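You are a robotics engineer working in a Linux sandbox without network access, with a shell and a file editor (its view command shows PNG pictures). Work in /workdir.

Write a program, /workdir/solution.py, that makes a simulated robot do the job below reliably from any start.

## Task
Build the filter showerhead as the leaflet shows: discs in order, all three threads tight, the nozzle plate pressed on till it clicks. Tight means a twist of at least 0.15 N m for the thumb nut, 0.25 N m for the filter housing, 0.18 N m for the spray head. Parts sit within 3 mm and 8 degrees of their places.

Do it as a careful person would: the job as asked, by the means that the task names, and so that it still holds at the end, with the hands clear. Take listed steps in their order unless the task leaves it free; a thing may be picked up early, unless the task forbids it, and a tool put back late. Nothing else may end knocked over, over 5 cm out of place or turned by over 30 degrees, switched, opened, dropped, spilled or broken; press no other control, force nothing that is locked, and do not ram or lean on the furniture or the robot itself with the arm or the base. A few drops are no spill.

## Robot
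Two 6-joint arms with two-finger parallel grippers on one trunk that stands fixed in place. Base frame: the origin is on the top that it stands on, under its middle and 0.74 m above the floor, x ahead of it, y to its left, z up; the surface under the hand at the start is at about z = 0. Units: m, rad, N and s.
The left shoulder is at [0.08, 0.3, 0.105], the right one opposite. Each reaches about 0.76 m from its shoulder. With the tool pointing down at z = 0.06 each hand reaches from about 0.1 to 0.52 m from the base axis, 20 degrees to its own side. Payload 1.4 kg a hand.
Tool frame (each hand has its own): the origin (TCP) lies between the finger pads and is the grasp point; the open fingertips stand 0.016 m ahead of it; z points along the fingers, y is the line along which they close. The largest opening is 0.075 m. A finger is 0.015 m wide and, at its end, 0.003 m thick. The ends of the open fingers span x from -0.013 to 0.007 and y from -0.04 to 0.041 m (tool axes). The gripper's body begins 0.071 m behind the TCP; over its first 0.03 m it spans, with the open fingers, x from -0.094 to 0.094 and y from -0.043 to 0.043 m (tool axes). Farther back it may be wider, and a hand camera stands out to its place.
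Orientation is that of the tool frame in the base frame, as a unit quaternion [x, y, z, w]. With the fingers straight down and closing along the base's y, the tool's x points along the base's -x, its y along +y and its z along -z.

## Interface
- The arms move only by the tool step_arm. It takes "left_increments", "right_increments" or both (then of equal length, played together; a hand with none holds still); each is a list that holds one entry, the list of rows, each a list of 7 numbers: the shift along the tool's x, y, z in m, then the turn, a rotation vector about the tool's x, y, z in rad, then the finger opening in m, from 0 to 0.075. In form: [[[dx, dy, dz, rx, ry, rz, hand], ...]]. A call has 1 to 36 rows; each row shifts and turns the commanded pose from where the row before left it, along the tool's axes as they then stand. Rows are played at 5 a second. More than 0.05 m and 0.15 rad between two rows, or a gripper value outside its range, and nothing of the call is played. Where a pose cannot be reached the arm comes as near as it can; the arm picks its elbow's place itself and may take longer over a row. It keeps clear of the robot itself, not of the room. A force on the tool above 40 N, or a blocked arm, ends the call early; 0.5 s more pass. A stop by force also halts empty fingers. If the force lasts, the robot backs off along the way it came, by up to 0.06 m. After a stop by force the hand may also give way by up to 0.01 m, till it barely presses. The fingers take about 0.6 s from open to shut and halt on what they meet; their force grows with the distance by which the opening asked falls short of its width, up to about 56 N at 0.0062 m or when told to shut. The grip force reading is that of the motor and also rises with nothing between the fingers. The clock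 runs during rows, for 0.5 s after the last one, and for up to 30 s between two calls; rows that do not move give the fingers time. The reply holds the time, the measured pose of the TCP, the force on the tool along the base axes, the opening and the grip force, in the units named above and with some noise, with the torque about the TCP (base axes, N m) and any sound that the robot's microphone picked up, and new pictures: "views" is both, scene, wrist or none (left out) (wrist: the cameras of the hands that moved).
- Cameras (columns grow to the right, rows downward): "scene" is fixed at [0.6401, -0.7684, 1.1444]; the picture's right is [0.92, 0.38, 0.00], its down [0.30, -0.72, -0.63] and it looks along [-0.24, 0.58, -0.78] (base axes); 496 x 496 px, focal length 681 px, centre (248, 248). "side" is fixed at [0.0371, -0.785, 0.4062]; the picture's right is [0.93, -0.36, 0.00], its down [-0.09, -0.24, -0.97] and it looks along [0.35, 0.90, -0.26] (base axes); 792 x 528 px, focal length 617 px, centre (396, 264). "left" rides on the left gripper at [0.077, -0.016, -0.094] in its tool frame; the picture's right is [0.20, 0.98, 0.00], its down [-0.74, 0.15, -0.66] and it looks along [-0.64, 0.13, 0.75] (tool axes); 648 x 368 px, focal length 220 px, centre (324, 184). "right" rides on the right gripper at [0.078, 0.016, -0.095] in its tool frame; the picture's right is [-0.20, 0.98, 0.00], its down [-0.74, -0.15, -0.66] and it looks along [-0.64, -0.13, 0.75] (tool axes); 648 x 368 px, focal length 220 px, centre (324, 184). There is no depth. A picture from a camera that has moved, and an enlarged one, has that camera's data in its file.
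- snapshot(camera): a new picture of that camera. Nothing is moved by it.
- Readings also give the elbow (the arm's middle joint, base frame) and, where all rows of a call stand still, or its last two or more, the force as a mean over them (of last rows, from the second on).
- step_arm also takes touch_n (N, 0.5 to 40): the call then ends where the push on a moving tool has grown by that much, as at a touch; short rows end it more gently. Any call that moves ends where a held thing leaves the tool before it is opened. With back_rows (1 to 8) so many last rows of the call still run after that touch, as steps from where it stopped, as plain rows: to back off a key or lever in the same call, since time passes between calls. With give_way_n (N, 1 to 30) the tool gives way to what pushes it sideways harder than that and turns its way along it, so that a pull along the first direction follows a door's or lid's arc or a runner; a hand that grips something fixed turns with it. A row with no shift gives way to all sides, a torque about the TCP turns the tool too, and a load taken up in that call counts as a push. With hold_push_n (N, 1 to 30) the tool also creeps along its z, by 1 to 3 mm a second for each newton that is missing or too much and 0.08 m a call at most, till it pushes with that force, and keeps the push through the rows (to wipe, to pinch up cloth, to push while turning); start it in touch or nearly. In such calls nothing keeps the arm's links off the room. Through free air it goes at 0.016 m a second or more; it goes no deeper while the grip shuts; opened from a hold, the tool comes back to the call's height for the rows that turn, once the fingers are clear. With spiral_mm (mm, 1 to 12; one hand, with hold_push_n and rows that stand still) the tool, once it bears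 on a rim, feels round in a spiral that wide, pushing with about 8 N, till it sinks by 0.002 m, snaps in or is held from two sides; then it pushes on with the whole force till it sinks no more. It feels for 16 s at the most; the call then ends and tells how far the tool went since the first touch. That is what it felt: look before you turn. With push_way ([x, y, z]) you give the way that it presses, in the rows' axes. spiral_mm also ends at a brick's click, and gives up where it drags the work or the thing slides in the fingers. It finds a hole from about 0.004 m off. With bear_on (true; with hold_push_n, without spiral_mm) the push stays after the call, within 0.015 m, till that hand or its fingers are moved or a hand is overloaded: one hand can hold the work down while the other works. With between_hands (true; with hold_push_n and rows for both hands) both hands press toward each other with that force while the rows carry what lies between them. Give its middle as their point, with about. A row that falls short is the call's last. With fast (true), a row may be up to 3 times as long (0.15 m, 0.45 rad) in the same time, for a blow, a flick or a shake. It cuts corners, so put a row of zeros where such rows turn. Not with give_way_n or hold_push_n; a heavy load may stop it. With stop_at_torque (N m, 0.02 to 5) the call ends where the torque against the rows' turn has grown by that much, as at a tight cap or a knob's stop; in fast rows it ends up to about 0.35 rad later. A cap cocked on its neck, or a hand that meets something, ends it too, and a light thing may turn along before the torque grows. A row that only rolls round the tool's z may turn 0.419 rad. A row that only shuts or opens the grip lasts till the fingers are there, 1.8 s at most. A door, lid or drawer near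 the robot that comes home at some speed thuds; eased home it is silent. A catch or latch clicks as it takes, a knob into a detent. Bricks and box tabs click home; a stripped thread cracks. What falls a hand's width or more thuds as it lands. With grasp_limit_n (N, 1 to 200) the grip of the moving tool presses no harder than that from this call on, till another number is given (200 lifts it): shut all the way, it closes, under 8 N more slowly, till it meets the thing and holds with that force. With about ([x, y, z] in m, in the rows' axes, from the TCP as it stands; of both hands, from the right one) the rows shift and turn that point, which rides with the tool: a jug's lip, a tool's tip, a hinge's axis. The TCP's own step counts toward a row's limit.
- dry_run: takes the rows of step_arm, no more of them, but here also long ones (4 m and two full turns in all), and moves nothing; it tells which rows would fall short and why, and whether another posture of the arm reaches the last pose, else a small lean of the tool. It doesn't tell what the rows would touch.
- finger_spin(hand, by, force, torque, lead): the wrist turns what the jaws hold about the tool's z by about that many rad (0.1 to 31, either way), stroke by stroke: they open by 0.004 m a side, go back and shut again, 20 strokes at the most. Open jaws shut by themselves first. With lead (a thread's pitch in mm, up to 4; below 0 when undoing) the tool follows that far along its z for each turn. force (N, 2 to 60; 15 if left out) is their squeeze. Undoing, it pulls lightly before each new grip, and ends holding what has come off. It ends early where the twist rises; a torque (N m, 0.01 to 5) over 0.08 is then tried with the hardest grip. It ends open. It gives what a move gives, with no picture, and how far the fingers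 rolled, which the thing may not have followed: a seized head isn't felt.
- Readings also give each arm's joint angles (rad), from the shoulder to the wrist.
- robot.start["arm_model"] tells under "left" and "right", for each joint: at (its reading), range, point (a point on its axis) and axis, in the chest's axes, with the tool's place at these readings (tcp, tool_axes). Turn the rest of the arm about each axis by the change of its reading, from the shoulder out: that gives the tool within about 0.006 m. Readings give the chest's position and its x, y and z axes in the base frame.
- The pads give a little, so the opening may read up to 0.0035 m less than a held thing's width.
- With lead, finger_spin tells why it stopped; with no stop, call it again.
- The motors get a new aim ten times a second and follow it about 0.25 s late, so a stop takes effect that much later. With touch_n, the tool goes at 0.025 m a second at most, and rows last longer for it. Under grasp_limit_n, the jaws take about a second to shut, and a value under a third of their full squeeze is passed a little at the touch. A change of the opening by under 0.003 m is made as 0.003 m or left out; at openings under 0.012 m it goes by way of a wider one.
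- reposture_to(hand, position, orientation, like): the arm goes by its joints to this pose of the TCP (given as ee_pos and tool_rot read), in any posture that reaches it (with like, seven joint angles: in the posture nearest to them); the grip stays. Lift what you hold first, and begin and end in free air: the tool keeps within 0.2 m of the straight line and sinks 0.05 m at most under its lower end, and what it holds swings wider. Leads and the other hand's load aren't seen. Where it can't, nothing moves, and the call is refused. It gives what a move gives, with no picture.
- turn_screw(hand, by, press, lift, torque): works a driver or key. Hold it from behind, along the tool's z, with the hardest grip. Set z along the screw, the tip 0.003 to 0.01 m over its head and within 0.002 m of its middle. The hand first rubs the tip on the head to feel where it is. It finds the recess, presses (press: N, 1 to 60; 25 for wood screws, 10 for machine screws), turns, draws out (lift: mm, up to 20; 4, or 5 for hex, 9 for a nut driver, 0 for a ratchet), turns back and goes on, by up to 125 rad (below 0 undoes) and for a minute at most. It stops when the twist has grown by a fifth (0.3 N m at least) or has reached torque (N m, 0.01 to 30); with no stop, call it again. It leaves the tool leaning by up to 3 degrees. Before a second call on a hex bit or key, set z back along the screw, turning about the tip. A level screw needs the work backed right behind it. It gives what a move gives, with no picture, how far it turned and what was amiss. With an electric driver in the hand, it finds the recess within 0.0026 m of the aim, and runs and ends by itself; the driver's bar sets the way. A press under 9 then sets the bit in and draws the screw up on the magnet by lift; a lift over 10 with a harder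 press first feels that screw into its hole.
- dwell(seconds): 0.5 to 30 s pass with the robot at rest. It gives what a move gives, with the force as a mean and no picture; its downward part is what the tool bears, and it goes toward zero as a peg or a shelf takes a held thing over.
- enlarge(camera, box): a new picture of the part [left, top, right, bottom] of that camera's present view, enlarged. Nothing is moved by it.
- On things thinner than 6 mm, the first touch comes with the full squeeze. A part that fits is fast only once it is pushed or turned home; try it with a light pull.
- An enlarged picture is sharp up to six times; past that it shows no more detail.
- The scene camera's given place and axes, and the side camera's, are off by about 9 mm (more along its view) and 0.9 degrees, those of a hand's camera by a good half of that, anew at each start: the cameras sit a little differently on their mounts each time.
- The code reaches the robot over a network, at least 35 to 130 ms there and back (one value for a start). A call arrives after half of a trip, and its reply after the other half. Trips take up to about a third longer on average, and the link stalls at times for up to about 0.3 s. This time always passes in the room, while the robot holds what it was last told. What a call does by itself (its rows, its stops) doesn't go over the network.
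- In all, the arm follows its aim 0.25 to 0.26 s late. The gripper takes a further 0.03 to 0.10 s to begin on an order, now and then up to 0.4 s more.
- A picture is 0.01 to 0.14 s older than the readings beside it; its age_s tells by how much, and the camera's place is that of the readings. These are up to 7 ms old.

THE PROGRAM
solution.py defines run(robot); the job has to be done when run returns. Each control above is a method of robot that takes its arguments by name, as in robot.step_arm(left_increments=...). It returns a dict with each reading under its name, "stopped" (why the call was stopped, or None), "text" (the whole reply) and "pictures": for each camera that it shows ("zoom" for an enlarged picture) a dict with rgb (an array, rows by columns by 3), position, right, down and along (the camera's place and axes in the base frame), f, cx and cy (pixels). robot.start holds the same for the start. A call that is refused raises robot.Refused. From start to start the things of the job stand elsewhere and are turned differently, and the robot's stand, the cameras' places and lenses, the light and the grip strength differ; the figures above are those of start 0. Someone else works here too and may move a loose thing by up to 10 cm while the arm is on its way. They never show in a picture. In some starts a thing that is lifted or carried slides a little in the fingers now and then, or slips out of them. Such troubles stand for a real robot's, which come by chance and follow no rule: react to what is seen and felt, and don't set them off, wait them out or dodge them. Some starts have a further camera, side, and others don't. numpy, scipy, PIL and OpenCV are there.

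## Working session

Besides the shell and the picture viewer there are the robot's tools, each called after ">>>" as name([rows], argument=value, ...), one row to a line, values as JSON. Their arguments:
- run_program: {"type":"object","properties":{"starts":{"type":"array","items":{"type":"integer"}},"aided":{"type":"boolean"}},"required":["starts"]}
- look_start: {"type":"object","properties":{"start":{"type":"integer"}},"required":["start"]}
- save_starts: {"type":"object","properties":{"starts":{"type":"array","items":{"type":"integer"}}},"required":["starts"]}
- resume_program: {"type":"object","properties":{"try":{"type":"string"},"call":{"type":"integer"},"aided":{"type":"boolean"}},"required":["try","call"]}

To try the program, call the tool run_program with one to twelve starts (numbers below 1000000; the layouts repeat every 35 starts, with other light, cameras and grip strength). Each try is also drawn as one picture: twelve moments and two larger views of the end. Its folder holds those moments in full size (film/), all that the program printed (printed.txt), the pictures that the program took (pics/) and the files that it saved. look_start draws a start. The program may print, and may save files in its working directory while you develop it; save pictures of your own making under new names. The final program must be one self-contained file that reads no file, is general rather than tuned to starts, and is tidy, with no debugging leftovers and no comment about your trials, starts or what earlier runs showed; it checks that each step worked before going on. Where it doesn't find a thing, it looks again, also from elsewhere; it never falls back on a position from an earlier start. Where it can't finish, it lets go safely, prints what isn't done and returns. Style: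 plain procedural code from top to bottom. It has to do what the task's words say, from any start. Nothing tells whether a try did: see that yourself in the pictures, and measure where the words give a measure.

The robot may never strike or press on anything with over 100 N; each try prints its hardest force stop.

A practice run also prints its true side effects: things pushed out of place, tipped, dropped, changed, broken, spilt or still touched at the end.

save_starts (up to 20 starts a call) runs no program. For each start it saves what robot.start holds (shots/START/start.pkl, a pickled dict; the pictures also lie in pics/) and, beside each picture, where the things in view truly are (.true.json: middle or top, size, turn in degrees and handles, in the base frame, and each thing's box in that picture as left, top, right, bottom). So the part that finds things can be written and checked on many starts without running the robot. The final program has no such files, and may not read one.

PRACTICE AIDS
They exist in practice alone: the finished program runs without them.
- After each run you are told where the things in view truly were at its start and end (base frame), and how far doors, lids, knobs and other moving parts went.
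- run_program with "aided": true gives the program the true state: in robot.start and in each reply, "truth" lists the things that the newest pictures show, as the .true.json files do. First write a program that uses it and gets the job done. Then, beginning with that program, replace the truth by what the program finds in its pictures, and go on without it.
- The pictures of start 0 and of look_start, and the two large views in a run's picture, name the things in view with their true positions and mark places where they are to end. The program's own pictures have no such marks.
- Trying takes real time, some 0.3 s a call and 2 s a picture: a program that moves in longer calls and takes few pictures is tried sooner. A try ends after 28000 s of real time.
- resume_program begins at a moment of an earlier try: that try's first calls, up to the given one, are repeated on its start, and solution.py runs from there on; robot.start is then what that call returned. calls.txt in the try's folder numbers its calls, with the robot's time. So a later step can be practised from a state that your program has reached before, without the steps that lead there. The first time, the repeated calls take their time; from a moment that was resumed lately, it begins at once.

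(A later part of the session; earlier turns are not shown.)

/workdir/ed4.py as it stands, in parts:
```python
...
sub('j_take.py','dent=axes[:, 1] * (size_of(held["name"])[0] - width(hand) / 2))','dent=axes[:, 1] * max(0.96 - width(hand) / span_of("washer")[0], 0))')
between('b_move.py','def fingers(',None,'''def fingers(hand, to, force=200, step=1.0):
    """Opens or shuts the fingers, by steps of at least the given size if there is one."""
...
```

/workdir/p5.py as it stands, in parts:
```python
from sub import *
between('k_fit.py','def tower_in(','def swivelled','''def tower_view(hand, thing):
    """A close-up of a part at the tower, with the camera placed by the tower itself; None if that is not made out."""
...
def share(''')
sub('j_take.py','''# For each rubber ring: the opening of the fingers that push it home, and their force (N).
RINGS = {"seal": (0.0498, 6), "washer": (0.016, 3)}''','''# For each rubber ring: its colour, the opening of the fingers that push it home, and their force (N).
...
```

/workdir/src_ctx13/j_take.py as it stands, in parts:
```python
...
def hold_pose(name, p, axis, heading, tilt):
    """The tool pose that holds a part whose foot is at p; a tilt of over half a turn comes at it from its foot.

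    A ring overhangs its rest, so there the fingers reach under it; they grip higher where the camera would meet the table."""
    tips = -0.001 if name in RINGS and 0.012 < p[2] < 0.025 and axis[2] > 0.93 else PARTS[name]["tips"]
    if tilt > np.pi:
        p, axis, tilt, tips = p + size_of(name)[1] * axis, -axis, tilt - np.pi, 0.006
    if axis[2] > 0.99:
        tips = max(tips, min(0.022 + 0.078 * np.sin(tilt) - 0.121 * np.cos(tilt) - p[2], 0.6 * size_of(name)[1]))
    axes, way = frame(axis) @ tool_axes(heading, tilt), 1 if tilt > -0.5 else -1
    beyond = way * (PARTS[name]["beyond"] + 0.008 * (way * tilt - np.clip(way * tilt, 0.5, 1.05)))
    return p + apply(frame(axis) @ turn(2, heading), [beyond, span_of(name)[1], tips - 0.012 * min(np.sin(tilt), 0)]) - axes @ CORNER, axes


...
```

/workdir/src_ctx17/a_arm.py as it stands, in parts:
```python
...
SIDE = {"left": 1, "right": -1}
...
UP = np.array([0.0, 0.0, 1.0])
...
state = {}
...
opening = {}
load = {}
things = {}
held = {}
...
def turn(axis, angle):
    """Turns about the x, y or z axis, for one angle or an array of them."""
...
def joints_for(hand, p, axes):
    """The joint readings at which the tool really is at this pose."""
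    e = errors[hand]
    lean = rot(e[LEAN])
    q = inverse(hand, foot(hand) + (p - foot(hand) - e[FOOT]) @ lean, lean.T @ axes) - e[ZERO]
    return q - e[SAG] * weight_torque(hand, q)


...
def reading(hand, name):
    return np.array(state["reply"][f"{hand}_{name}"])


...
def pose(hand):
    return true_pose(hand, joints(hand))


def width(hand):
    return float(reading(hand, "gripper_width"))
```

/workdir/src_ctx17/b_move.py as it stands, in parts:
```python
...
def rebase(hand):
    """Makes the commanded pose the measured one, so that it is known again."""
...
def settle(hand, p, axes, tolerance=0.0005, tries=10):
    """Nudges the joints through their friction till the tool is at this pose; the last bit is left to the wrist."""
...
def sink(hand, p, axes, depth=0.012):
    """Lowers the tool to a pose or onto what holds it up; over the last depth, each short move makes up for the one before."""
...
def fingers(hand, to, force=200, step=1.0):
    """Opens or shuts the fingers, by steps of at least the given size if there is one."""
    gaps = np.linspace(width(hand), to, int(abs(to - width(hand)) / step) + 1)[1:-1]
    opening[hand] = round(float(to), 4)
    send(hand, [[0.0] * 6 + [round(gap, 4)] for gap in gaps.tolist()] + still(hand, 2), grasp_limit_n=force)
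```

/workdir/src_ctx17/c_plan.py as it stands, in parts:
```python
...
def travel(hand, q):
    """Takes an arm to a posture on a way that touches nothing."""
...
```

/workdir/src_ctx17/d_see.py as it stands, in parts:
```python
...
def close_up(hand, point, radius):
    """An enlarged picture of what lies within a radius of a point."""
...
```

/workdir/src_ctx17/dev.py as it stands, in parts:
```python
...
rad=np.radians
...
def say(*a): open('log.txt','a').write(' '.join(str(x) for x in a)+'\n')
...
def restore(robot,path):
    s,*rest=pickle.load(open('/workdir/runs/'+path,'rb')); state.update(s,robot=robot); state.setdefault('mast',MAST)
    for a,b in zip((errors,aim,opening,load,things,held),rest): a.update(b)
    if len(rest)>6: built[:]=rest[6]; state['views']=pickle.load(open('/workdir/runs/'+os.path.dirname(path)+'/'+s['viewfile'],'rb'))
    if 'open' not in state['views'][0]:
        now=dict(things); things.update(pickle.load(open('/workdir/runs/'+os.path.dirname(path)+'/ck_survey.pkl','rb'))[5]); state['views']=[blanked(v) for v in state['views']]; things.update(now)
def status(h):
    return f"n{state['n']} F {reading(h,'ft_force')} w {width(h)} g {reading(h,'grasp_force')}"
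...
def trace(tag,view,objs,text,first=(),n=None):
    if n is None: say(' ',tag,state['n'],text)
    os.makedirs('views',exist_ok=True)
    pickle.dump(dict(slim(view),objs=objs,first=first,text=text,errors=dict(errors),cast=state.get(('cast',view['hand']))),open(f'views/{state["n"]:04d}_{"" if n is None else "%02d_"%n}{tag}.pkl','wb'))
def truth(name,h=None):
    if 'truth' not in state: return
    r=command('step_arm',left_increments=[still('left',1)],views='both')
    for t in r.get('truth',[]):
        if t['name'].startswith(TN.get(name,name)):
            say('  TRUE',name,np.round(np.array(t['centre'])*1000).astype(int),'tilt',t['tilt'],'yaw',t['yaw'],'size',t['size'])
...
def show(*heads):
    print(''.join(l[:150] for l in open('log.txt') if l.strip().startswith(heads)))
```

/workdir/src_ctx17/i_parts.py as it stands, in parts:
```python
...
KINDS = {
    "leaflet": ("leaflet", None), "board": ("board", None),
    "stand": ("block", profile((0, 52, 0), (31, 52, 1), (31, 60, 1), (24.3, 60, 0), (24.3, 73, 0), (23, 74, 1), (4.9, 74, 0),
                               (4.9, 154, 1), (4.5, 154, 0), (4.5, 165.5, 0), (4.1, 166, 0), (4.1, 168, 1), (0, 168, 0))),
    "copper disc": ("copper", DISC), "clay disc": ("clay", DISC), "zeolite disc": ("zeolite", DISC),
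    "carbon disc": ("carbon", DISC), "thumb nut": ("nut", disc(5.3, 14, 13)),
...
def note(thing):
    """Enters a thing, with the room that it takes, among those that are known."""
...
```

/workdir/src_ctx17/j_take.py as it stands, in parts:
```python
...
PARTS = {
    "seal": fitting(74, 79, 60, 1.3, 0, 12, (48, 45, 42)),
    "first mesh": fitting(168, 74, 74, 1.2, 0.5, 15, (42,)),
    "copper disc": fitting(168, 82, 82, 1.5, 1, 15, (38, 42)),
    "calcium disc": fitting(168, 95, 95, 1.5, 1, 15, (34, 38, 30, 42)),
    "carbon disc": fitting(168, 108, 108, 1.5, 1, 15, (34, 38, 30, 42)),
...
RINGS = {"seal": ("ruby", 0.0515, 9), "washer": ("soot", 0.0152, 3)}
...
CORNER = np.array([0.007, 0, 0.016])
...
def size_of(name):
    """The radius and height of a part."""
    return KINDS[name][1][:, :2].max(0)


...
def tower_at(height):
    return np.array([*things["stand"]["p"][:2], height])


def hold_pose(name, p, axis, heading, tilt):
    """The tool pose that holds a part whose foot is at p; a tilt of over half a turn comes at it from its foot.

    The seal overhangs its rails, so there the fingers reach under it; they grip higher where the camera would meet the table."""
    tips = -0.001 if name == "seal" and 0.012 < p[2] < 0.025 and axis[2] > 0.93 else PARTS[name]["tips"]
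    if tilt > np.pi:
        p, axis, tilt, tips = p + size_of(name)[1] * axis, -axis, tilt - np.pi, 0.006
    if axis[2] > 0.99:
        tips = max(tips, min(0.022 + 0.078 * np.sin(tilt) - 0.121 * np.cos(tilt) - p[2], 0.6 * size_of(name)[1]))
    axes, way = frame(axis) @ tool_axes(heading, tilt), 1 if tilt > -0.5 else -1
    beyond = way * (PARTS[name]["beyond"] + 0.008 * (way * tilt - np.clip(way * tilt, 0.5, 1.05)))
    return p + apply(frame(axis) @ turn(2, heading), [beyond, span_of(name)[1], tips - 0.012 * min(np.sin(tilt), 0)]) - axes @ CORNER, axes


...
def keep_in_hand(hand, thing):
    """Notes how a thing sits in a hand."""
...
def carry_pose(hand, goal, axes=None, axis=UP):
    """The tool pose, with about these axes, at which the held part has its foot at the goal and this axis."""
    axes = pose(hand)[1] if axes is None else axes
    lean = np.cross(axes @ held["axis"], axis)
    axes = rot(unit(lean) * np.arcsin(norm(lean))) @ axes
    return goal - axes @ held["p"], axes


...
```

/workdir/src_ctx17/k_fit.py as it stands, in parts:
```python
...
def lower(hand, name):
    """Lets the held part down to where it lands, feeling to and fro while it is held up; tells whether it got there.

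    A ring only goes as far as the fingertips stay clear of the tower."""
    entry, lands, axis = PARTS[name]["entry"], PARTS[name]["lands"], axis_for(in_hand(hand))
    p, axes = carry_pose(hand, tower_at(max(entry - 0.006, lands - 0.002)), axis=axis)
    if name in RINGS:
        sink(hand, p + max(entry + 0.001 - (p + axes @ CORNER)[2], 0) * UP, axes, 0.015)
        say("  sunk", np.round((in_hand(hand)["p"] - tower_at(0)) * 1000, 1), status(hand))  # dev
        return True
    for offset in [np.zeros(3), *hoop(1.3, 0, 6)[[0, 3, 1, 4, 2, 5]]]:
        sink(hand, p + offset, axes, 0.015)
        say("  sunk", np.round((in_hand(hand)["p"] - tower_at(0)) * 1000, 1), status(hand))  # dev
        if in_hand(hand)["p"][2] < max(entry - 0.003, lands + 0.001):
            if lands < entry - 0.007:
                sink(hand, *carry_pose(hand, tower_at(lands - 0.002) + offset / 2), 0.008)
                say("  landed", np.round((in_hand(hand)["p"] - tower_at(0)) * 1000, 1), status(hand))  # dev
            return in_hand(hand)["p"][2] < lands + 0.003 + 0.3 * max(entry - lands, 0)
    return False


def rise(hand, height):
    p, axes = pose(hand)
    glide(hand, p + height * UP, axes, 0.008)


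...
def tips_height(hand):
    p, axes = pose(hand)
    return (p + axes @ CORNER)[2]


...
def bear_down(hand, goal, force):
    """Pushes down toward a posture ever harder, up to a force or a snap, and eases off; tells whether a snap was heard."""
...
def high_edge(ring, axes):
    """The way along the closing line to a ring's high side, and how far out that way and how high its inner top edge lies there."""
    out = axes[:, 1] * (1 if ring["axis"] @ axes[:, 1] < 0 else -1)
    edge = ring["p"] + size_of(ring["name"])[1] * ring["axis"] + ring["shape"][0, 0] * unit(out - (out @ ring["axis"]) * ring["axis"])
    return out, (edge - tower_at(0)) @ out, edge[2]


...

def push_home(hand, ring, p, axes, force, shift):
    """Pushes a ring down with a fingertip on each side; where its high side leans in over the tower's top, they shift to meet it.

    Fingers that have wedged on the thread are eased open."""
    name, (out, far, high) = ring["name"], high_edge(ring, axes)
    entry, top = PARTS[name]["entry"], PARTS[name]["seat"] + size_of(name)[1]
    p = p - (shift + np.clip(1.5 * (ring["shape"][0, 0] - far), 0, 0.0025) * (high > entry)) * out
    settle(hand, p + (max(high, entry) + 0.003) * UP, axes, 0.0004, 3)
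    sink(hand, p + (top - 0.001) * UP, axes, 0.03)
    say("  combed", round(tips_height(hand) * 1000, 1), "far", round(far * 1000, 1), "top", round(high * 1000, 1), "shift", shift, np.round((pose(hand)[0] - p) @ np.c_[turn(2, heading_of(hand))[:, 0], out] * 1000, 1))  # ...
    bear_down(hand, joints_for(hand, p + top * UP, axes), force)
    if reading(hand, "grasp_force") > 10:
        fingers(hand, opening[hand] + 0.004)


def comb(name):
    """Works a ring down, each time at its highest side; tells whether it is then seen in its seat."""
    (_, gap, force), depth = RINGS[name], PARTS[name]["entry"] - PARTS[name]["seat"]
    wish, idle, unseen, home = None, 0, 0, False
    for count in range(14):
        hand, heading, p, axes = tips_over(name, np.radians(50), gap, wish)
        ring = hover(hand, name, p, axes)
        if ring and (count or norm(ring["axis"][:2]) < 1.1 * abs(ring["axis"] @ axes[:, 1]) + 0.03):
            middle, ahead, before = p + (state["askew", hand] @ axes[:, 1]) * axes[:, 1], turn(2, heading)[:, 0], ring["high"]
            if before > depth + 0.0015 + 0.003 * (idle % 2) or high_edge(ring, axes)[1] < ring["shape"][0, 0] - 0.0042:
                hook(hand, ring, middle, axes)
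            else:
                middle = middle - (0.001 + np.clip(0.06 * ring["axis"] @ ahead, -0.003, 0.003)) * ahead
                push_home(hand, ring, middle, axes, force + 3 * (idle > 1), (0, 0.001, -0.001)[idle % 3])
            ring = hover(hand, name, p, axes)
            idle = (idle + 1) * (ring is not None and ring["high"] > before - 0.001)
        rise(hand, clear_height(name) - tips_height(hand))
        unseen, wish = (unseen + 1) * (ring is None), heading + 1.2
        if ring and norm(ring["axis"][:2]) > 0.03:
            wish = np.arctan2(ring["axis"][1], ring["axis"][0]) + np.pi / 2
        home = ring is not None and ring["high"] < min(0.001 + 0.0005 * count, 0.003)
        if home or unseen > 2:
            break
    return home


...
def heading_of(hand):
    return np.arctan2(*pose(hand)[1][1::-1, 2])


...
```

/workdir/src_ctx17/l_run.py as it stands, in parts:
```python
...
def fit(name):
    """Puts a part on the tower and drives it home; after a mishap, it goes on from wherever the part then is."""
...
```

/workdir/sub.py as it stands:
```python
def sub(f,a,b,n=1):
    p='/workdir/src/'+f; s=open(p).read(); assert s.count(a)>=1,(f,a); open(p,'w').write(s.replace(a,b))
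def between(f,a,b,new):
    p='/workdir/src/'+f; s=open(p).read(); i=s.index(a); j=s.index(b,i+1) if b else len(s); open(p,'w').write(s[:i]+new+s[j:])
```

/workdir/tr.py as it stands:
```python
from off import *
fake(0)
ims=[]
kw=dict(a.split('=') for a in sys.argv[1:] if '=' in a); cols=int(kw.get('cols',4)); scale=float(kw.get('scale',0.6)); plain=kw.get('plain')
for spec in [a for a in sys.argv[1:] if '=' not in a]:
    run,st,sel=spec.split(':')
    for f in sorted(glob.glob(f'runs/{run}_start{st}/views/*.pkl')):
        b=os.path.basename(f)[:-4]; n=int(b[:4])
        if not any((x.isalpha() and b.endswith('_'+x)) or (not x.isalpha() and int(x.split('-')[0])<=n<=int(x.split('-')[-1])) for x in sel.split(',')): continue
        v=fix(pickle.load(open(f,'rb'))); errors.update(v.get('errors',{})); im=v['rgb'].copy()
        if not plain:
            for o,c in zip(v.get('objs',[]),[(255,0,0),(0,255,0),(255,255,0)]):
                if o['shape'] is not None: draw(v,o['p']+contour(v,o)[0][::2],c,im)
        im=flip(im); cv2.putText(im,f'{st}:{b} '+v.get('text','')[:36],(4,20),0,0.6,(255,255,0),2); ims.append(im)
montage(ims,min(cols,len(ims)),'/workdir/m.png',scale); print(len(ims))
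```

View /workdir/m.png

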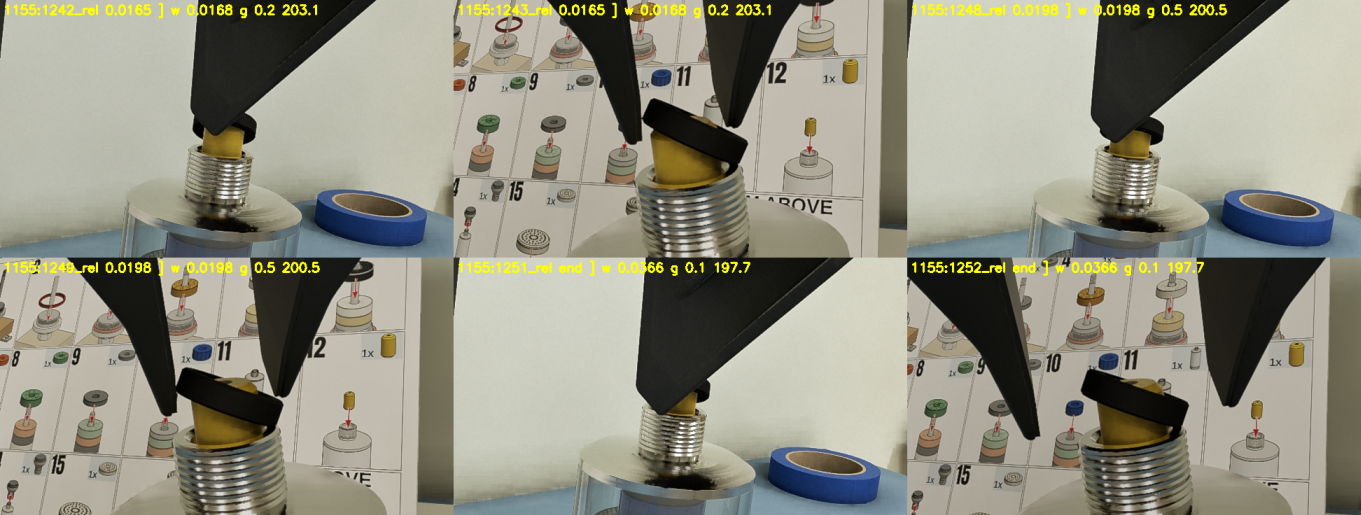

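```bash
cd /workdir && cat > ed.py <<'EOF'
from sub import *
sub('b_move.py','''    """Opens or shuts the fingers, by steps of at least the given size if there is one."""
    gaps = np.linspace(width(hand), to, int(abs(to - width(hand)) / step) + 1)[1:-1]''','''    """Opens or shuts the fingers; given a step, they go by steps of at least that size and pause after each."""
    gaps = np.linspace(width(hand), to, int(abs(to - width(hand)) / step) + 1)[1:-1].repeat(3)''')
sub('j_take.py','''    The seal overhangs its rails, so there the fingers reach under it; they grip higher where the camera would meet the table."""
    tips = -0.001 if name == "seal" and 0.012 < p[2] < 0.025 and axis[2] > 0.93 else PARTS[name]["tips"]''','''    A ring overhangs its rest, so there the fingers reach under it; they grip higher where the camera would meet the table."""
    tips = state.get("deep", -0.001) if name in RINGS and 0.012 < p[2] < 0.025 and axis[2] > 0.93 else PARTS[name]["tips"]''')
between('k_fit.py','def push_home(','def comb(','''def push_home(hand, ring, p, axes, force, shift):
    """Pushes a ring down with a fingertip on each side, and tells whether they got past the tower's top.

    Where its high side leans in over that top, they shift to meet it. They open if they have wedged on the thread or straddle the ring."""
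    name, (out, far, high) = ring["name"], high_edge(ring, axes)
    entry, top = PARTS[name]["entry"], PARTS[name]["seat"] + size_of(name)[1]
    p = p - (shift + np.clip(1.5 * (ring["shape"][0, 0] - far), 0, 0.0025) * (high > entry)) * out
    settle(hand, p + (max(high, entry) + 0.003) * UP, axes, 0.0004, 3)
    sink(hand, p + (top - 0.001) * UP, axes, 0.03)
    say("  combed", round(tips_height(hand) * 1000, 1), "far", round(far * 1000, 1), "top", round(high * 1000, 1), "shift", round(shift, 4), np.round((pose(hand)[0] - p) @ np.c_[turn(2, heading_of(hand))[:, 0], out] * 1000, 1))  # dev
    bear_down(hand, joints_for(hand, p + top * UP, axes), force)
    if reading(hand, "grasp_force") > 10 or tips_height(hand) < top - 0.0025:
        fingers(hand, 2 * size_of(name)[0] + 0.003, step=0.0031)
    return tips_height(hand) < entry - 0.003


''')
sub('k_fit.py','''    (_, gap, force), depth = RINGS[name], PARTS[name]["entry"] - PARTS[name]["seat"]
    wish, idle, unseen, home = None, 0, 0, False''','''    (_, gap, force), depth = RINGS[name], PARTS[name]["entry"] - PARTS[name]["seat"]
    overhang = 2 * KINDS[name][1][0, 0] - size_of(name)[0] + 0.0002
    wish, shift, idle, unseen, home = None, 0, 0, 0, False''')
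sub('k_fit.py','''high_edge(ring, axes)[1] < ring["shape"][0, 0] - 0.0042:''','''high_edge(ring, axes)[1] < overhang:''')
sub('k_fit.py','''                push_home(hand, ring, middle, axes, force + 3 * (idle > 1), (0, 0.001, -0.001)[idle % 3])
''','''                shift += 0.001 if push_home(hand, ring, middle, axes, force + 3 * (idle > 1), shift) else -0.0012
''')
sub('k_fit.py','''            idle = (idle + 1) * (ring is not None and ring["high"] > before - 0.001)
''','''            idle = (idle + 1) * (ring is not None and ring["high"] > before - 0.001)
            shift *= idle > 0 and -0.004 < shift < 0.0025
''')
EOF
python ed.py
cat > e77.py <<'EOF'


def shot(tag):
    for h in SIDE:
        v=close_up(h,tower_at(0.205),0.025); trace('rel',v,[],tag+' '+status(held['hand'])[-16:]+' %.1f'%(tips_height(held['hand'])*1000))
_let_go=let_go
def let_go(hand):
    if pose(hand)[0][2]>0.15: shot('before')
    _let_go(hand)
def run(robot):
    restore(robot,'097_start1155/ck_flow_limiter.pkl'); state['reply']=robot.start; state['truth']={}
    hand='right'; opening[hand]=0
    for h in SIDE: rebase(h)
    home=dict(things['washer'],p=np.array([0.3336,-0.2804,0.0172]),axis=UP)
    keep_in_hand(hand,dict(things['washer'],p=tower_at(0.2054),axis=UP))
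    rise(hand,0.03)
    state['deep']=0.001
    p,axes=carry_pose(hand,home['p'],hold_pose('washer',home['p'],UP,0,rad(42))[1])
    travel(hand,joints_for(hand,p+0.07*UP,axes)); settle(hand,p+0.012*UP,axes); sink(hand,p,axes); let_go(hand); note(home); rise(hand,0.07); truth('washer')
    state['deep']=DEEP
    try: fit('washer')
    except Trouble as t: print(t)
    truth('washer'); show('TRUE','TEXT','grip','sunk','ring','comb','push','hook','TROU')
EOF
(cat e77.py; echo "DEEP=-0.0005") > e.py; sh mk.sh e.py
```

```text
(no output)
```

>>> resume_program(try="097_start1155", call=1266, aided=true)

```text
start 1155: the program ran to its end; ended at 2240 s after 210 calls; force stops 0; side effects: none; picture: runs/102_start1155/film.png
truly, at the start (base frame, m): housing seal middle [0.332, -0.222, 0.019], turned -85.0 degrees; mesh screen middle [0.548, -0.107, 0.004], turned 136.0 degrees; copper filter disc middle [0.422, 0.104, 0.007], turned -140.0 degrees; calcium filter disc middle [0.309, 0.22, 0.007], turned 124.0 degrees; carbon filter disc middle [0.504, 0.269, 0.007], turned 155.0 degrees; clay filter disc middle [0.542, 0.103, 0.007], turned 165.0 degrees; zeolite filter disc middle [0.411, 0.199, 0.007], turned 30.0 degrees; mesh screen middle [0.247, 0.054, 0.004], turned -2.0 degrees; flow limiter middle [0.33, -0.131, 0.01], turned 85.0 degrees; rubber washer middle [0.34, -0.28, 0.02], turned -90.0 degrees; thumb nut middle [0.33, 0.102, 0.007], turned -65.0 degrees; filter housing middle [0.605, -0.172, 0.029], turned 79.0 degrees; spray head middle [0.299, -0.025, 0.031], turned 76.0 degrees; nozzle plate middle [0.427, -0.155, 0.007], turned -76.0 degrees; leaflet middle [0.715, 0.176, 0.133], turned -90.0 degrees
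truly, at the end (base frame, m): housing seal middle [0.41, -0.05, 0.063], turned -112.0 degrees; mesh screen middle [0.41, -0.049, 0.078], turned 147.0 degrees; copper filter disc middle [0.41, -0.049, 0.088], turned 170.0 degrees; calcium filter disc middle [0.411, -0.05, 0.101], turned 46.0 degrees; carbon filter disc middle [0.411, -0.05, 0.114], turned 79.0 degrees; clay filter disc middle [0.41, -0.049, 0.127], turned 161.0 degrees; zeolite filter disc middle [0.411, -0.05, 0.14], turned -36.0 degrees; mesh screen middle [0.411, -0.05, 0.151], turned -35.0 degrees; flow limiter middle [0.508, -0.167, 0.007], turned 171.0 degrees; rubber washer middle [0.41, -0.05, 0.199], turned -69.0 degrees; thumb nut middle [0.41, -0.05, 0.161], turned -98.0 degrees; filter housing middle [0.41, -0.05, 0.131], turned 120.0 degrees; spray head middle [0.299, -0.025, 0.031], turned 76.0 degrees; nozzle plate middle [0.427, -0.155, 0.007], turned -76.0 degrees; leaflet middle [0.715, 0.176, 0.133], turned -90.0 degrees
The washer does not sit in its place yet.
  TRUE washer [ 341 -279   19] tilt 6 yaw -91.0 size [0.021, 0.02, 0.005]
  grip n1266 F [-0.2  0.3  2.1] w 0.0138 g 3.1
  sunk [ -0.9   0.  208.1] n1282 F [0.8 0.6 1. ] w 0.0138 g 2.5
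  ring 1291 r 36 0.84 high 9.1 [0.9 0.3] [-26.  -3.]
  ring 1298 r 90 0.82 high 9.7 [0.3 0. ] [-27.  -4.]
  combed 204.9 far 4.2 top 208.6 shift 0 [0.2 0.5]
  pushed 3 [202.9] n1314 F [0.4 0.9 2.8] w 0.0153 g 1.2
  ring 1317 r 90 0.79 high 20.9 [-1.   1.3] [-14.  21.]
  TEXT 1320 heard: thud
  ring 1323 0.26
  ring 1331 0.27
  ring 1336 0.26
  TRUE washer [ 474 -185    3] tilt 180 yaw 1.0 size [0.021, 0.02, 0.005]
  ring 1341 0.00
  ring 1344 0.07
  grip n1374 F [-0.9  0.   6.1] w 0.0312 g 2.1
  grip n1402 F [ 0.  -1.   2.3] w 0.0126 g 3.3
  sunk [ -0.3   0.1 205.3] n1412 F [1.1 0.4 0.5] w 0.0126 g 3.9
  ring 1422 0.31
  ring 1428 r 96 0.82 high 0.9 [-0.2 -0.3] [0. 2.]
  combed 202.3 far 7.3 top 201.8 shift 0 [ 1.2 -0.2]
  pushed 3 [200.5] n1442 F [-1.1 -1.   0.7] w 0.0156 g 0.1
  ring 1445 r 96 0.75 high 0.7 [-0.3 -0.1] [-0.  2.]
  TRUE washer [410 -50 199] tilt 180 yaw -69.0 size [0.021, 0.02, 0.005]
```

```bash
cd /workdir && python tr.py 102:1155:1270-1323,rel cols=4 scale=0.6; grep -n "off\|tower" runs/102*/log.txt
```

```text
12
8:  tower 1271 right 0.29 [  2.3   0.5 215.5] [-6.5 -3. ] [-1.1 -1.6  0.3]
9:  tower 1272 left 0.40 [  2.4   0.4 214.9] [-3.8 -2.8] [-2.3  1.3 -0. ]
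10:  off [2.3 0.5 2.1] [-4.5 -2.1]
11:  tower 1275 right 0.32 [  0.5  -1.3 211. ] [-5.3 -1.2] [-2.1 -1.   0.2]
12:  tower 1276 left 0.35 [  0.7  -1.3 210.8] [-3.9 -2.4] [-2.3  1.3 -0. ]
13:  off [ 0.6 -1.2 -2.1] [-5.1 -1.2]
47:  tower 1407 right 0.39 [  1.    0.9 212.6] [10.9  7.3] [-1.4 -1.9  0.3]
48:  tower 1408 left 0.32 [  1.3   0.1 214.4] [ 2.1 -1.1] [-2.4  1.6 -0. ]
49:  off [0.7 0.7 0.3] [0.3 1.6]
```

View /workdir/m.png

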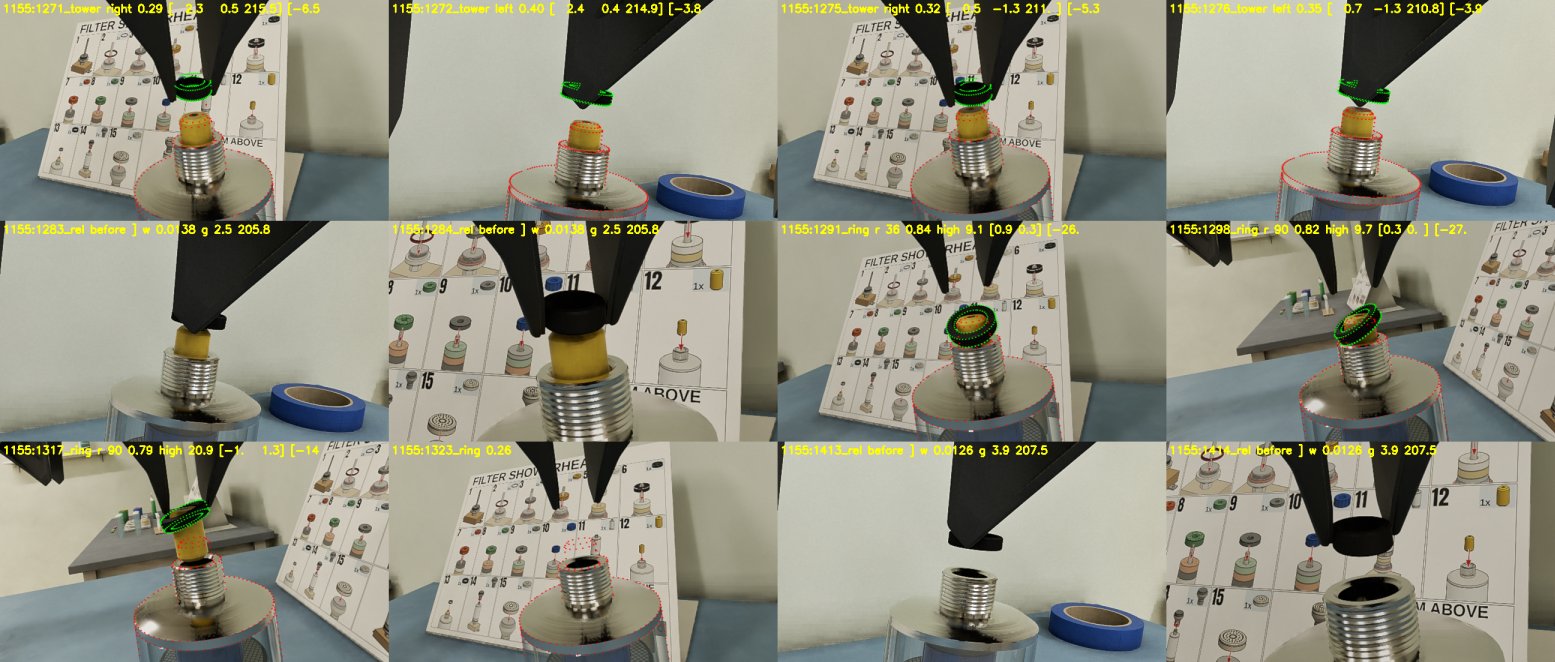

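```bash
cd /workdir && python - <<'EOF'
import pickle,cv2,numpy as np
ims=[]
for f in ('1298_ring','1317_ring'):
    v=pickle.load(open(f'runs/102_start1155/views/{f}.pkl','rb')); im=v['rgb'][::-1,::-1][40:260,220:440]
    im=(255*(im/255)**0.45).astype(np.uint8); ims.append(cv2.resize(im,None,fx=3,fy=3,interpolation=2))
cv2.imwrite('m.png',np.hstack(ims)[...,::-1])
EOF
```

```text
(no output)
```

View /workdir/m.png

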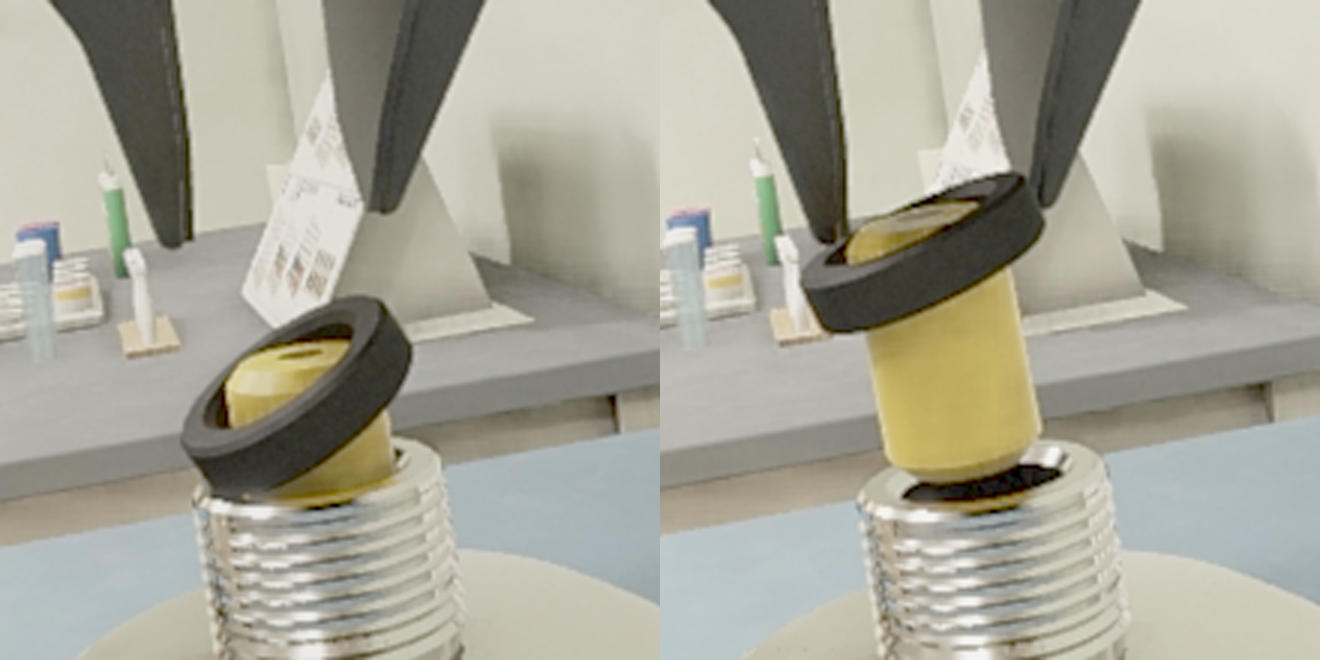

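```bash
cd /workdir && cat > ed.py <<'EOF'
from sub import *
sub('j_take.py','''    tips = state.get("deep", -0.001) if name in RINGS and''','''    tips = -0.001 * (name == "seal") if name in RINGS and''')
sub('j_take.py','so there the fingers reach under it;','so there the fingers reach lower;')
sub('k_fit.py','''    if reading(hand, "grasp_force") > 10 or tips_height(hand) < top - 0.0025:
        fingers(hand, 2 * size_of(name)[0] + 0.003, step=0.0031)
    return tips_height(hand) < entry - 0.003
''','''    past = tips_height(hand) < entry - 0.003
    fingers(hand, opening[hand] + 0.007, step=0.0031)
    return past
''')
sub('k_fit.py','They open if they have wedged on the thread or straddle the ring.','In the end they open, so that nothing stays wedged between them.')
sub('k_fit.py','max(entry + 0.001 - (p + axes @ CORNER)[2], 0)','max(entry + 0.001 * (name == "seal") - (p + axes @ CORNER)[2], 0)')
EOF
python ed.py; sed -n 1,119p src/h_find.py; ls runs/097_start1157/pics | tail -130 | grep png | tr '\n' ' '
```

```text
# ---------------------------------------------------------------- finding things by their colours

def hoop(radius, z, count=12):
    angle = np.linspace(0, 2 * np.pi, count, endpoint=False) + 100 * radius
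    return np.c_[radius * np.cos(angle), radius * np.sin(angle), np.full(count, z)] / 1000


def dots(xs, ys, z):
    return np.array([(x, y, z) for x in xs for y in ys]) / 1000


def fringe(x, y, z):
    return np.vstack([dots((-x, x), (-0.7 * y, 0, 0.7 * y), z), dots((-0.8 * x, -0.3 * x, 0.3 * x, 0.8 * x), (-y, y), z)])


def patch(colour, radius, z, hole=True):
    """The marks of a round patch: its colour inside the rim, not outside or in its hole, and table around it."""
    return [(np.vstack([hoop(0.6 * radius, z, 6), hoop(0.85 * radius, z)]), colour, 0.8 if hole else 0.5),
            (hoop(1.2 * radius + 2, z), colour, -0.8), (hoop(2, z - 2, 3), colour, -0.3 if hole else 0.3),
            (hoop(1.2 * radius + 12, 0, 8), "table", 0.2)]


def rim(colour, radius, z, hole=True):
    """The marks of a round thing where bright light washes out the colours."""
    return [(hoop(radius, z, 16), "edge", 0.7), (hoop(1.2 * radius + 8, z), "edge", -0.9), (hoop(0.6 * radius, z, 6), colour, 0.3),
            (hoop(1.5, z, 3), "thin", 0.4 if hole else -0.4), (hoop(0.6 * radius, z, 6), "thin", -0.4 * hole)]


# What each kind of thing shows as it lies about: points (mm), their colour and their weight.
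MARKS = {
    "pale": patch("pale", 23, 10), "copper": patch("yellow", 23, 13), "carbon": patch("black", 23, 13),
    "clay": patch("orange", 23, 13), "zeolite": patch("green", 23, 13), "nut": patch("blue", 14, 11),
    "plate": patch("pale", 29, 13, False), "head": patch("pale", 25, 62, False),
    "pale rim": rim("pale", 23, 9), "carbon rim": rim("black", 23, 13),
    "plate rim": rim("pale", 29, 8, False), "head rim": rim("pale", 27, 57, False),
    "chrome": [(np.vstack([hoop(8, 30, 6), hoop(18, 27)]), "odd", 0.7), (np.vstack([hoop(8, 30, 6), hoop(18, 27)]), "edge", 0.7),
               (hoop(50, 20), "odd", -0.7), (hoop(50, 20), "edge", -0.7)],
    "limiter": [(hoop(3, 14, 6), "yellow", 0.8), (hoop(13, 12, 6), "yellow", -1), (hoop(16, 5, 6), "table", 0.2)],
    "seal": [(hoop(27.5, 20, 24), "red", 1.3), (hoop(20, 20), "red", -1)],
    "washer": [(hoop(8.7, 20), "thin", 1.2), (hoop(15, 20), "thin", -1), (hoop(19, 20), "black", -1)],
    "board": [(fringe(64, 34, 8), "wood", 0.25), (fringe(77, 47, 8), "wood", -0.25), (fringe(70, 40, 8), "edge", 0.2),
              (fringe(64, 34, 8), "table", -0.3), (fringe(77, 47, 8), "table", 0.25),
              (np.vstack([hoop(radius, 20) for radius in (20, 27, 34)]) - [0.024, 0, 0], "red", 1.2)],
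    "block": [(fringe(46, 36, 28), "wood", 0.5), (hoop(17, 74), "pale", 0.3),
              (np.vstack([fringe(47, 37, 15), dots((-65, -57, 57, 65), (-6, 6), 2)]), "table", -0.5),
              (np.vstack([dots((-63, 63), (-32, -22, 22, 32), 0), dots((-40, -15, 15, 40), (-52, 52), 10)]), "table", 0.7)],
    "housing": [(dots((-35, -15, 5, 25, 40), (-29, 29), 29), "edge", 0.5),
                (np.vstack([dots((-65, -48, 50), (-20, 20), 50), dots((-65, -48, 50), (0,), 58)]), "edge", 0.4),
                (np.vstack([dots((-61, -53, 49), (-14, 0, 14), 55), dots((58,), (0,), 36)]), "table", -0.7),
                (np.vstack([dots((-50, -20, 10, 40), (-43, 43), 29), dots((-15, 0, 15), (-10, 10), 40)]), "edge", -0.5),
                (np.vstack([dots((-50, -20, 10, 40), (-45, 45), 29), dots((63,), (-24, 24), 29)]), "table", 0.7)],
    "table's edge": [(dots(range(-800, 801, 40), (-25, -8), 0), "table", 1), (dots(range(-800, 801, 40), (8, 25), 0), "table", -1)],
    "leaflet": [(np.vstack([dots(range(-195, 200, 39), (-95 + z / 2,), z) for z in (20, 100, 200)]), "pale", 0.3),
                (np.vstack([dots(range(-175, 180, 25), (-95 + z / 2,), z) for z in (45, 110, 175)]), "edge", 0.6),
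                (dots(range(-195, 200, 39), (-115,), 0), "table", 0.3), (dots((-225, 225), (-95, -80, -65), 0), "table", 0.3)],
}
# The places behind the arms' feet and the mast, where the hands' cameras see only the robot.
BLIND = [post((-0.09, y), 0.02, 1, (0.08, 0.05)) for y in (-0.3, 0, 0.3)]


def tipped(poses):
    """The axes of poses given as x, y, z, a tilt about x and y, and a turn about z."""
    return rot(poses[..., 3:] * [1, 1, 0]) @ turn(2, poses[..., 5])


def likeness(kind, views, poses):
    """How well a kind of thing at each of these poses explains the views; about 1 at best."""
    if len(poses) > 5000:
        return np.concatenate([likeness(kind, views, some) for some in np.array_split(poses, len(poses) // 5000 + 1)])
    score, axes = 0, np.swapaxes(tipped(poses), 1, 2)
    for points, colour, weight in MARKS[kind]:
        score = score + weight * share(views, colour, poses[:, None, :3] + points @ axes).mean(-1)
    return score


def improve(score, best, spread, count=150):
    """The pose near these that scores best, and its score, by ever closer trials."""
    dice = np.random.RandomState(0)
    for shrink in 0.7 ** np.arange(7):
        poses = np.vstack([best, best[dice.randint(len(best), size=count)] + shrink * dice.randn(count, 6) * spread])
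        scores = score(poses)
        best = poses[np.argsort(-scores)[:count // 20]]
    return best[0], scores.max()


def ground(places):
    """The height of what a thing would lie on at these places."""
    rests = np.array(things["board"]["posts"] + things["stand"]["posts"][:2])
    return ((beside(places, rests) < 0.003) * rests[:, 3]).max(-1)


def candidates(kind, views, middle, reach, posts, drop=None, earlier=()):
    """The likeliest poses for a kind of thing within reach of a point, clear of the posts.

    A fallen thing's marks have dropped, and what showed such marks in earlier views counts against them."""
    size = norm(MARKS[kind][0][0][:, :2]).max()
    step, turns = np.clip(size / 4, 0.003, 0.04), 24 if size > 0.04 else 1
    places = np.stack(np.meshgrid(*[np.arange(-reach, reach, step)] * 2), -1).reshape(-1, 2)
    places = places[norm(places) < reach] + middle[:2]
    places = places[beside(places, np.vstack([posts, BLIND])).min(1) > min(size / 2, 0.015)]
    if not len(places):
        return []
    places = np.c_[places, np.zeros(len(places)) if drop is None else ground(places) - drop]
    poses = np.vstack([np.c_[places, np.tile([0, 0, yaw], (len(places), 1))] for yaw in np.arange(turns) * 2 * np.pi / turns])

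    def score(poses):
        scores = likeness(kind, views, poses)
        if earlier and scores.max() > 0.15:
            scores[scores > 0.15] -= 0.7 * np.maximum(likeness(kind, earlier, poses[scores > 0.15]) - 0.15, 0)
        return scores

    scores, found = score(poses), []
    for _ in range(min(12 if kind in ("housing", "block") else 3, len(poses))):
        best = poses[scores.argmax()]
        scores[(norm(poses[:, :2] - best[:2]) < 0.03) & (np.cos(poses[:, 5] - best[5]) > 0.7)] = -9
        found.append(improve(score, best[None], [step / 2, step / 2, 0, 0, 0, 0.15 * (turns > 1)]))
    return found
267_zoom.png 269_zoom.png 299_zoom.png 305_zoom.png 321_zoom.png 322_zoom.png 325_zoom.png 326_zoom.png 349_zoom.png 354_zoom.png 357_zoom.png 372_zoom.png 373_zoom.png 378_zoom.png 379_zoom.png 404_zoom.png 408_zoom.png 411_zoom.png 427_zoom.png 428_zoom.png 433_zoom.png 434_zoom.png 459_zoom.png 463_zoom.png 466_zoom.png 495_zoom.png 499_zoom.png 525_zoom.png 526_zoom.png 550_zoom.png 555_zoom.png 558_zoom.png 586_zoom.png 590_zoom.png 610_zoom.png 611_zoom.png 618_zoom.png 619_zoom.png 625_zoom.png 626_zoom.png 632_zoom.png 633_zoom.png 686_zoom.png 690_zoom.png 696_zoom.png 722_zoom.png 723_zoom.png 729_zoom.png 730_zoom.png 736_zoom.png 737_zoom.png 743_zoom.png 744_zoom.png 795_zoom.png 799_zoom.png 801_zoom.png 832_zoom.png 839_zoom.png 865_zoom.png 866_zoom.png 872_zoom.png 873_zoom.png 879_zoom.png 880_zoom.png 957_zoom.png 
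```

```bash
cd /workdir && cat src/f_colour.py; ls runs/097_start1157/pics | grep png | grep '^1[34][0-9][0-9]_' | tr '\n' ' '
```

```text
# ---------------------------------------------------------------- colours

# Lightness, redness and yellowness (see tint), and how much each may differ.
COLOURS = {"table": ((4.9, 0.015, 0.01), (0.45, 0.055, 0.05)), "pale": ((5.25, 0.16, 0.1), (0.35, 0.05, 0.045)),
           "black": ((3.75, 0.2, 0.15), (0.5, 0.15, 0.2)), "red": ((4.55, 0.9, 0.4), (0.45, 0.32, 0.15)),
           "orange": ((4.85, 0.58, 0.58), (0.35, 0.13, 0.13)), "yellow": ((4.9, 0.29, 0.85), (0.45, 0.1, 0.27)),
           "green": ((5.05, -0.01, 0.27), (0.45, 0.06, 0.09)), "blue": ((4.6, -0.33, -0.42), (0.5, 0.14, 0.14)),
           "wood": ((5.05, 0.29, 0.34), (0.4, 0.07, 0.09))}


def pixel_grid(view, step):
    rows, columns = view["rgb"].shape[:2]
    return np.stack(np.meshgrid(np.arange(step // 2, columns, step), np.arange(step // 2, rows, step)), -1)


def on_level(view, pixels, z):
    """Where the rays through these pixels meet a level plane."""
    way = rays(view, pixels)
    return view["p"] + way * ((z - view["p"][2]) / np.minimum(way[..., 2:], -1e-3))


def open_view(view):
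    """A mask of the pixels in which the robot itself does not show."""
    if "open" not in view:
        met = behind_robot(view, view["p"] + rays(view, pixel_grid(view, 4)), 0)
        view["open"] = cv2.resize(1 - met.astype(np.float32), view["rgb"].shape[1::-1]) > 0.9
    return view["open"]


def blanked(view, *ignored):
    """The view without the pixels in which known things show; the board and the block are left in, as a part may fall on them."""
    posts, grid = obstacles("board", *ignored), pixel_grid(view, 6)
    posts = posts[(posts[:, 4] == 0) | (norm(posts[:, :2] - things["stand"]["p"][:2]) > 0.01)]
    met = [(beside(on_level(view, grid, z), posts[posts[:, 3] > z - 0.008]) < 0.005).any(-1) for z in np.arange(0, view["p"][2], 0.012)]
    free = cv2.resize(1 - np.any(met, 0).astype(np.float32), view["rgb"].shape[1::-1]) > 0.5
    return {**{key: view[key] for key in ("hand", "rgb", "f", "c", "p", "R")}, "open": open_view(view) & free}


def logs(view):
    r, g, b = np.moveaxis(np.log(cv2.GaussianBlur(view["rgb"].astype(np.float32), (0, 0), 0.7) + 10), -1, 0)
    return np.dstack([(r + g + b) / 3, r - g, g - b])


def find_cast(views):
    """A camera's colour cast, from the bluest part of the table."""
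    some = np.vstack([logs(view)[4::8, 4::8][norm(on_level(view, pixel_grid(view, 8), 0)[..., :2] - [0.3, 0]) < 0.5] for view in views])
    some = some[some[:, 0] > 4.5]
    low, high = np.percentile(some[:, 1] + some[:, 2], [3, 25])
    state["cast", views[0]["hand"]] = np.median(some[abs(some[:, 1] + some[:, 2] - (low + high) / 2) < (high - low) / 2], 0) * [0, 1, 1]


def tint(view):
    """Each pixel's lightness, redness and yellowness as logarithms, the last two counted from the table's."""
    return logs(view) - state["cast", view["hand"]].astype(np.float32)


def painted(view, colour):
    """For each pixel, how much it is of a colour and whether it can be seen at all, from 0 to 200.

    Ruby is the seal's colour; soot is the washer's, which is much darker than the yellow limiter in the same light."""
    if colour not in view:
        t = tint(view)
        odds = {name: np.exp(-0.5 * (((t - np.float32(mean)) / np.float32(spread)) ** 2).sum(-1)) for name, (mean, spread) in COLOURS.items()}
        total = 0.1 + sum(odds.values())
        likes = {name: 1.1 * odd / total for name, odd in odds.items()}
        slope = np.sqrt(sum(cv2.Sobel(t[..., 0], -1, k, 1 - k) ** 2 for k in (0, 1)))
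        likes["edge"] = cv2.GaussianBlur(np.clip(slope / 0.3 - 0.15, 0, 1), (0, 0), 1)
        likes["thin"] = np.clip(cv2.morphologyEx(t[..., 0], cv2.MORPH_BLACKHAT, np.ones((9, 9))) / 0.5 - 0.4, 0, 1) * (t[..., 1] < 0.45)
        likes["odd"] = np.clip(1 - likes["table"] - likes["wood"], 0, 1)
        likes["ruby"] = np.clip((t[..., 1] - t[..., 2] - 0.22) / 0.2, 0, 1)
        limiter = (likes["yellow"] > 0.4) & (norm(pixel_grid(view, 1) - np.array(t.shape[1::-1]) / 2) < len(t) / 4)
        likes["soot"] = np.clip((max(np.median(np.r_[t[limiter, 0], [0] * 50]), 4.6) - 0.45 - t[..., 0]) / 0.35, 0, 1)
        seen = 200 * np.pad(open_view(view)[1:-1, 1:-1], 1).astype(np.float32)
        view.update({name: np.dstack([like * seen + 0.5, seen]).astype(np.uint8) for name, like in likes.items()})
    return view[colour]


def filtered(view, colour):
    """The view with all but one colour blanked for the search for edges."""
    like = painted(view, colour)[..., :1] / np.float32(200)
    return {**{key: value for key, value in view.items() if key != "grain"}, "soft": like * soft(view) + 0.7 * (1 - like)}


def share(views, colour, points):
    """How much of a colour the views show at each of these points."""
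    total = sum(sample(painted(view, colour), project(view, points)).astype(np.float32) for view in views)
    return total[..., 0] / (total[..., 1] + 20)


def blobs(view):
    """The middles and colours of the round patches that the table surrounds."""
    t = tint(view)
    things = cv2.morphologyEx(((norm(t[..., 1:]) > 0.16) | (t[..., 0] < 4.2) | ~open_view(view)).astype(np.uint8),
                              cv2.MORPH_OPEN, np.ones((3, 3), np.uint8))
    found = []
    for border in cv2.findContours(things, cv2.RETR_LIST, cv2.CHAIN_APPROX_NONE)[0]:
        pixels = border[:, 0]
        if len(pixels) < 20 or not inside(view, pixels, 1).all() or not open_view(view)[pixels[:, 1], pixels[:, 0]].all():
            continue
        (_, radius), middle = cv2.minEnclosingCircle(on_level(view, pixels, 0.007)[:, :2].astype(np.float32)), pixels.mean(0)
        area, hull = cv2.contourArea(border), cv2.contourArea(cv2.convexHull(border))
        ring = (middle + 0.7 * (pixels - middle)).astype(int)
        if 0.005 < radius < 0.05 and area > 0.9 * hull and things[ring[:, 1], ring[:, 0]].mean() > 0.8:
            found.append((middle, np.median(t[ring[:, 1], ring[:, 0]], 0)))
    return found
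1314_zoom.png 1318_zoom.png 1321_zoom.png 1334_zoom.png 1335_zoom.png 1337_zoom.png 1338_zoom.png 1343_zoom.png 1344_zoom.png 1357_zoom.png 1363_zoom.png 1374_zoom.png 1381_zoom.png 1388_zoom.png 1392_zoom.png 1395_zoom.png 1399_zoom.png 1401_zoom.png 1404_zoom.png 1406_zoom.png 1409_zoom.png 1411_zoom.png 1414_left.png 1416_left.png 1418_left.png 1420_left.png 1422_left.png 1424_left.png 1426_left.png 1428_left.png 1431_right.png 1433_right.png 1435_right.png 1437_right.png 1439_right.png 1441_right.png 1443_right.png 1445_right.png 1448_left.png 1450_left.png 1452_left.png 1455_left.png 1457_left.png 1459_left.png 1461_left.png 1463_left.png 1466_right.png 1468_right.png 1470_right.png 1472_right.png 1474_right.png 1476_right.png 1478_right.png 1480_right.png 1483_left.png 1485_left.png 1487_left.png 1489_left.png 1491_left.png 1493_left.png 1495_left.png 1497_left.png 
```

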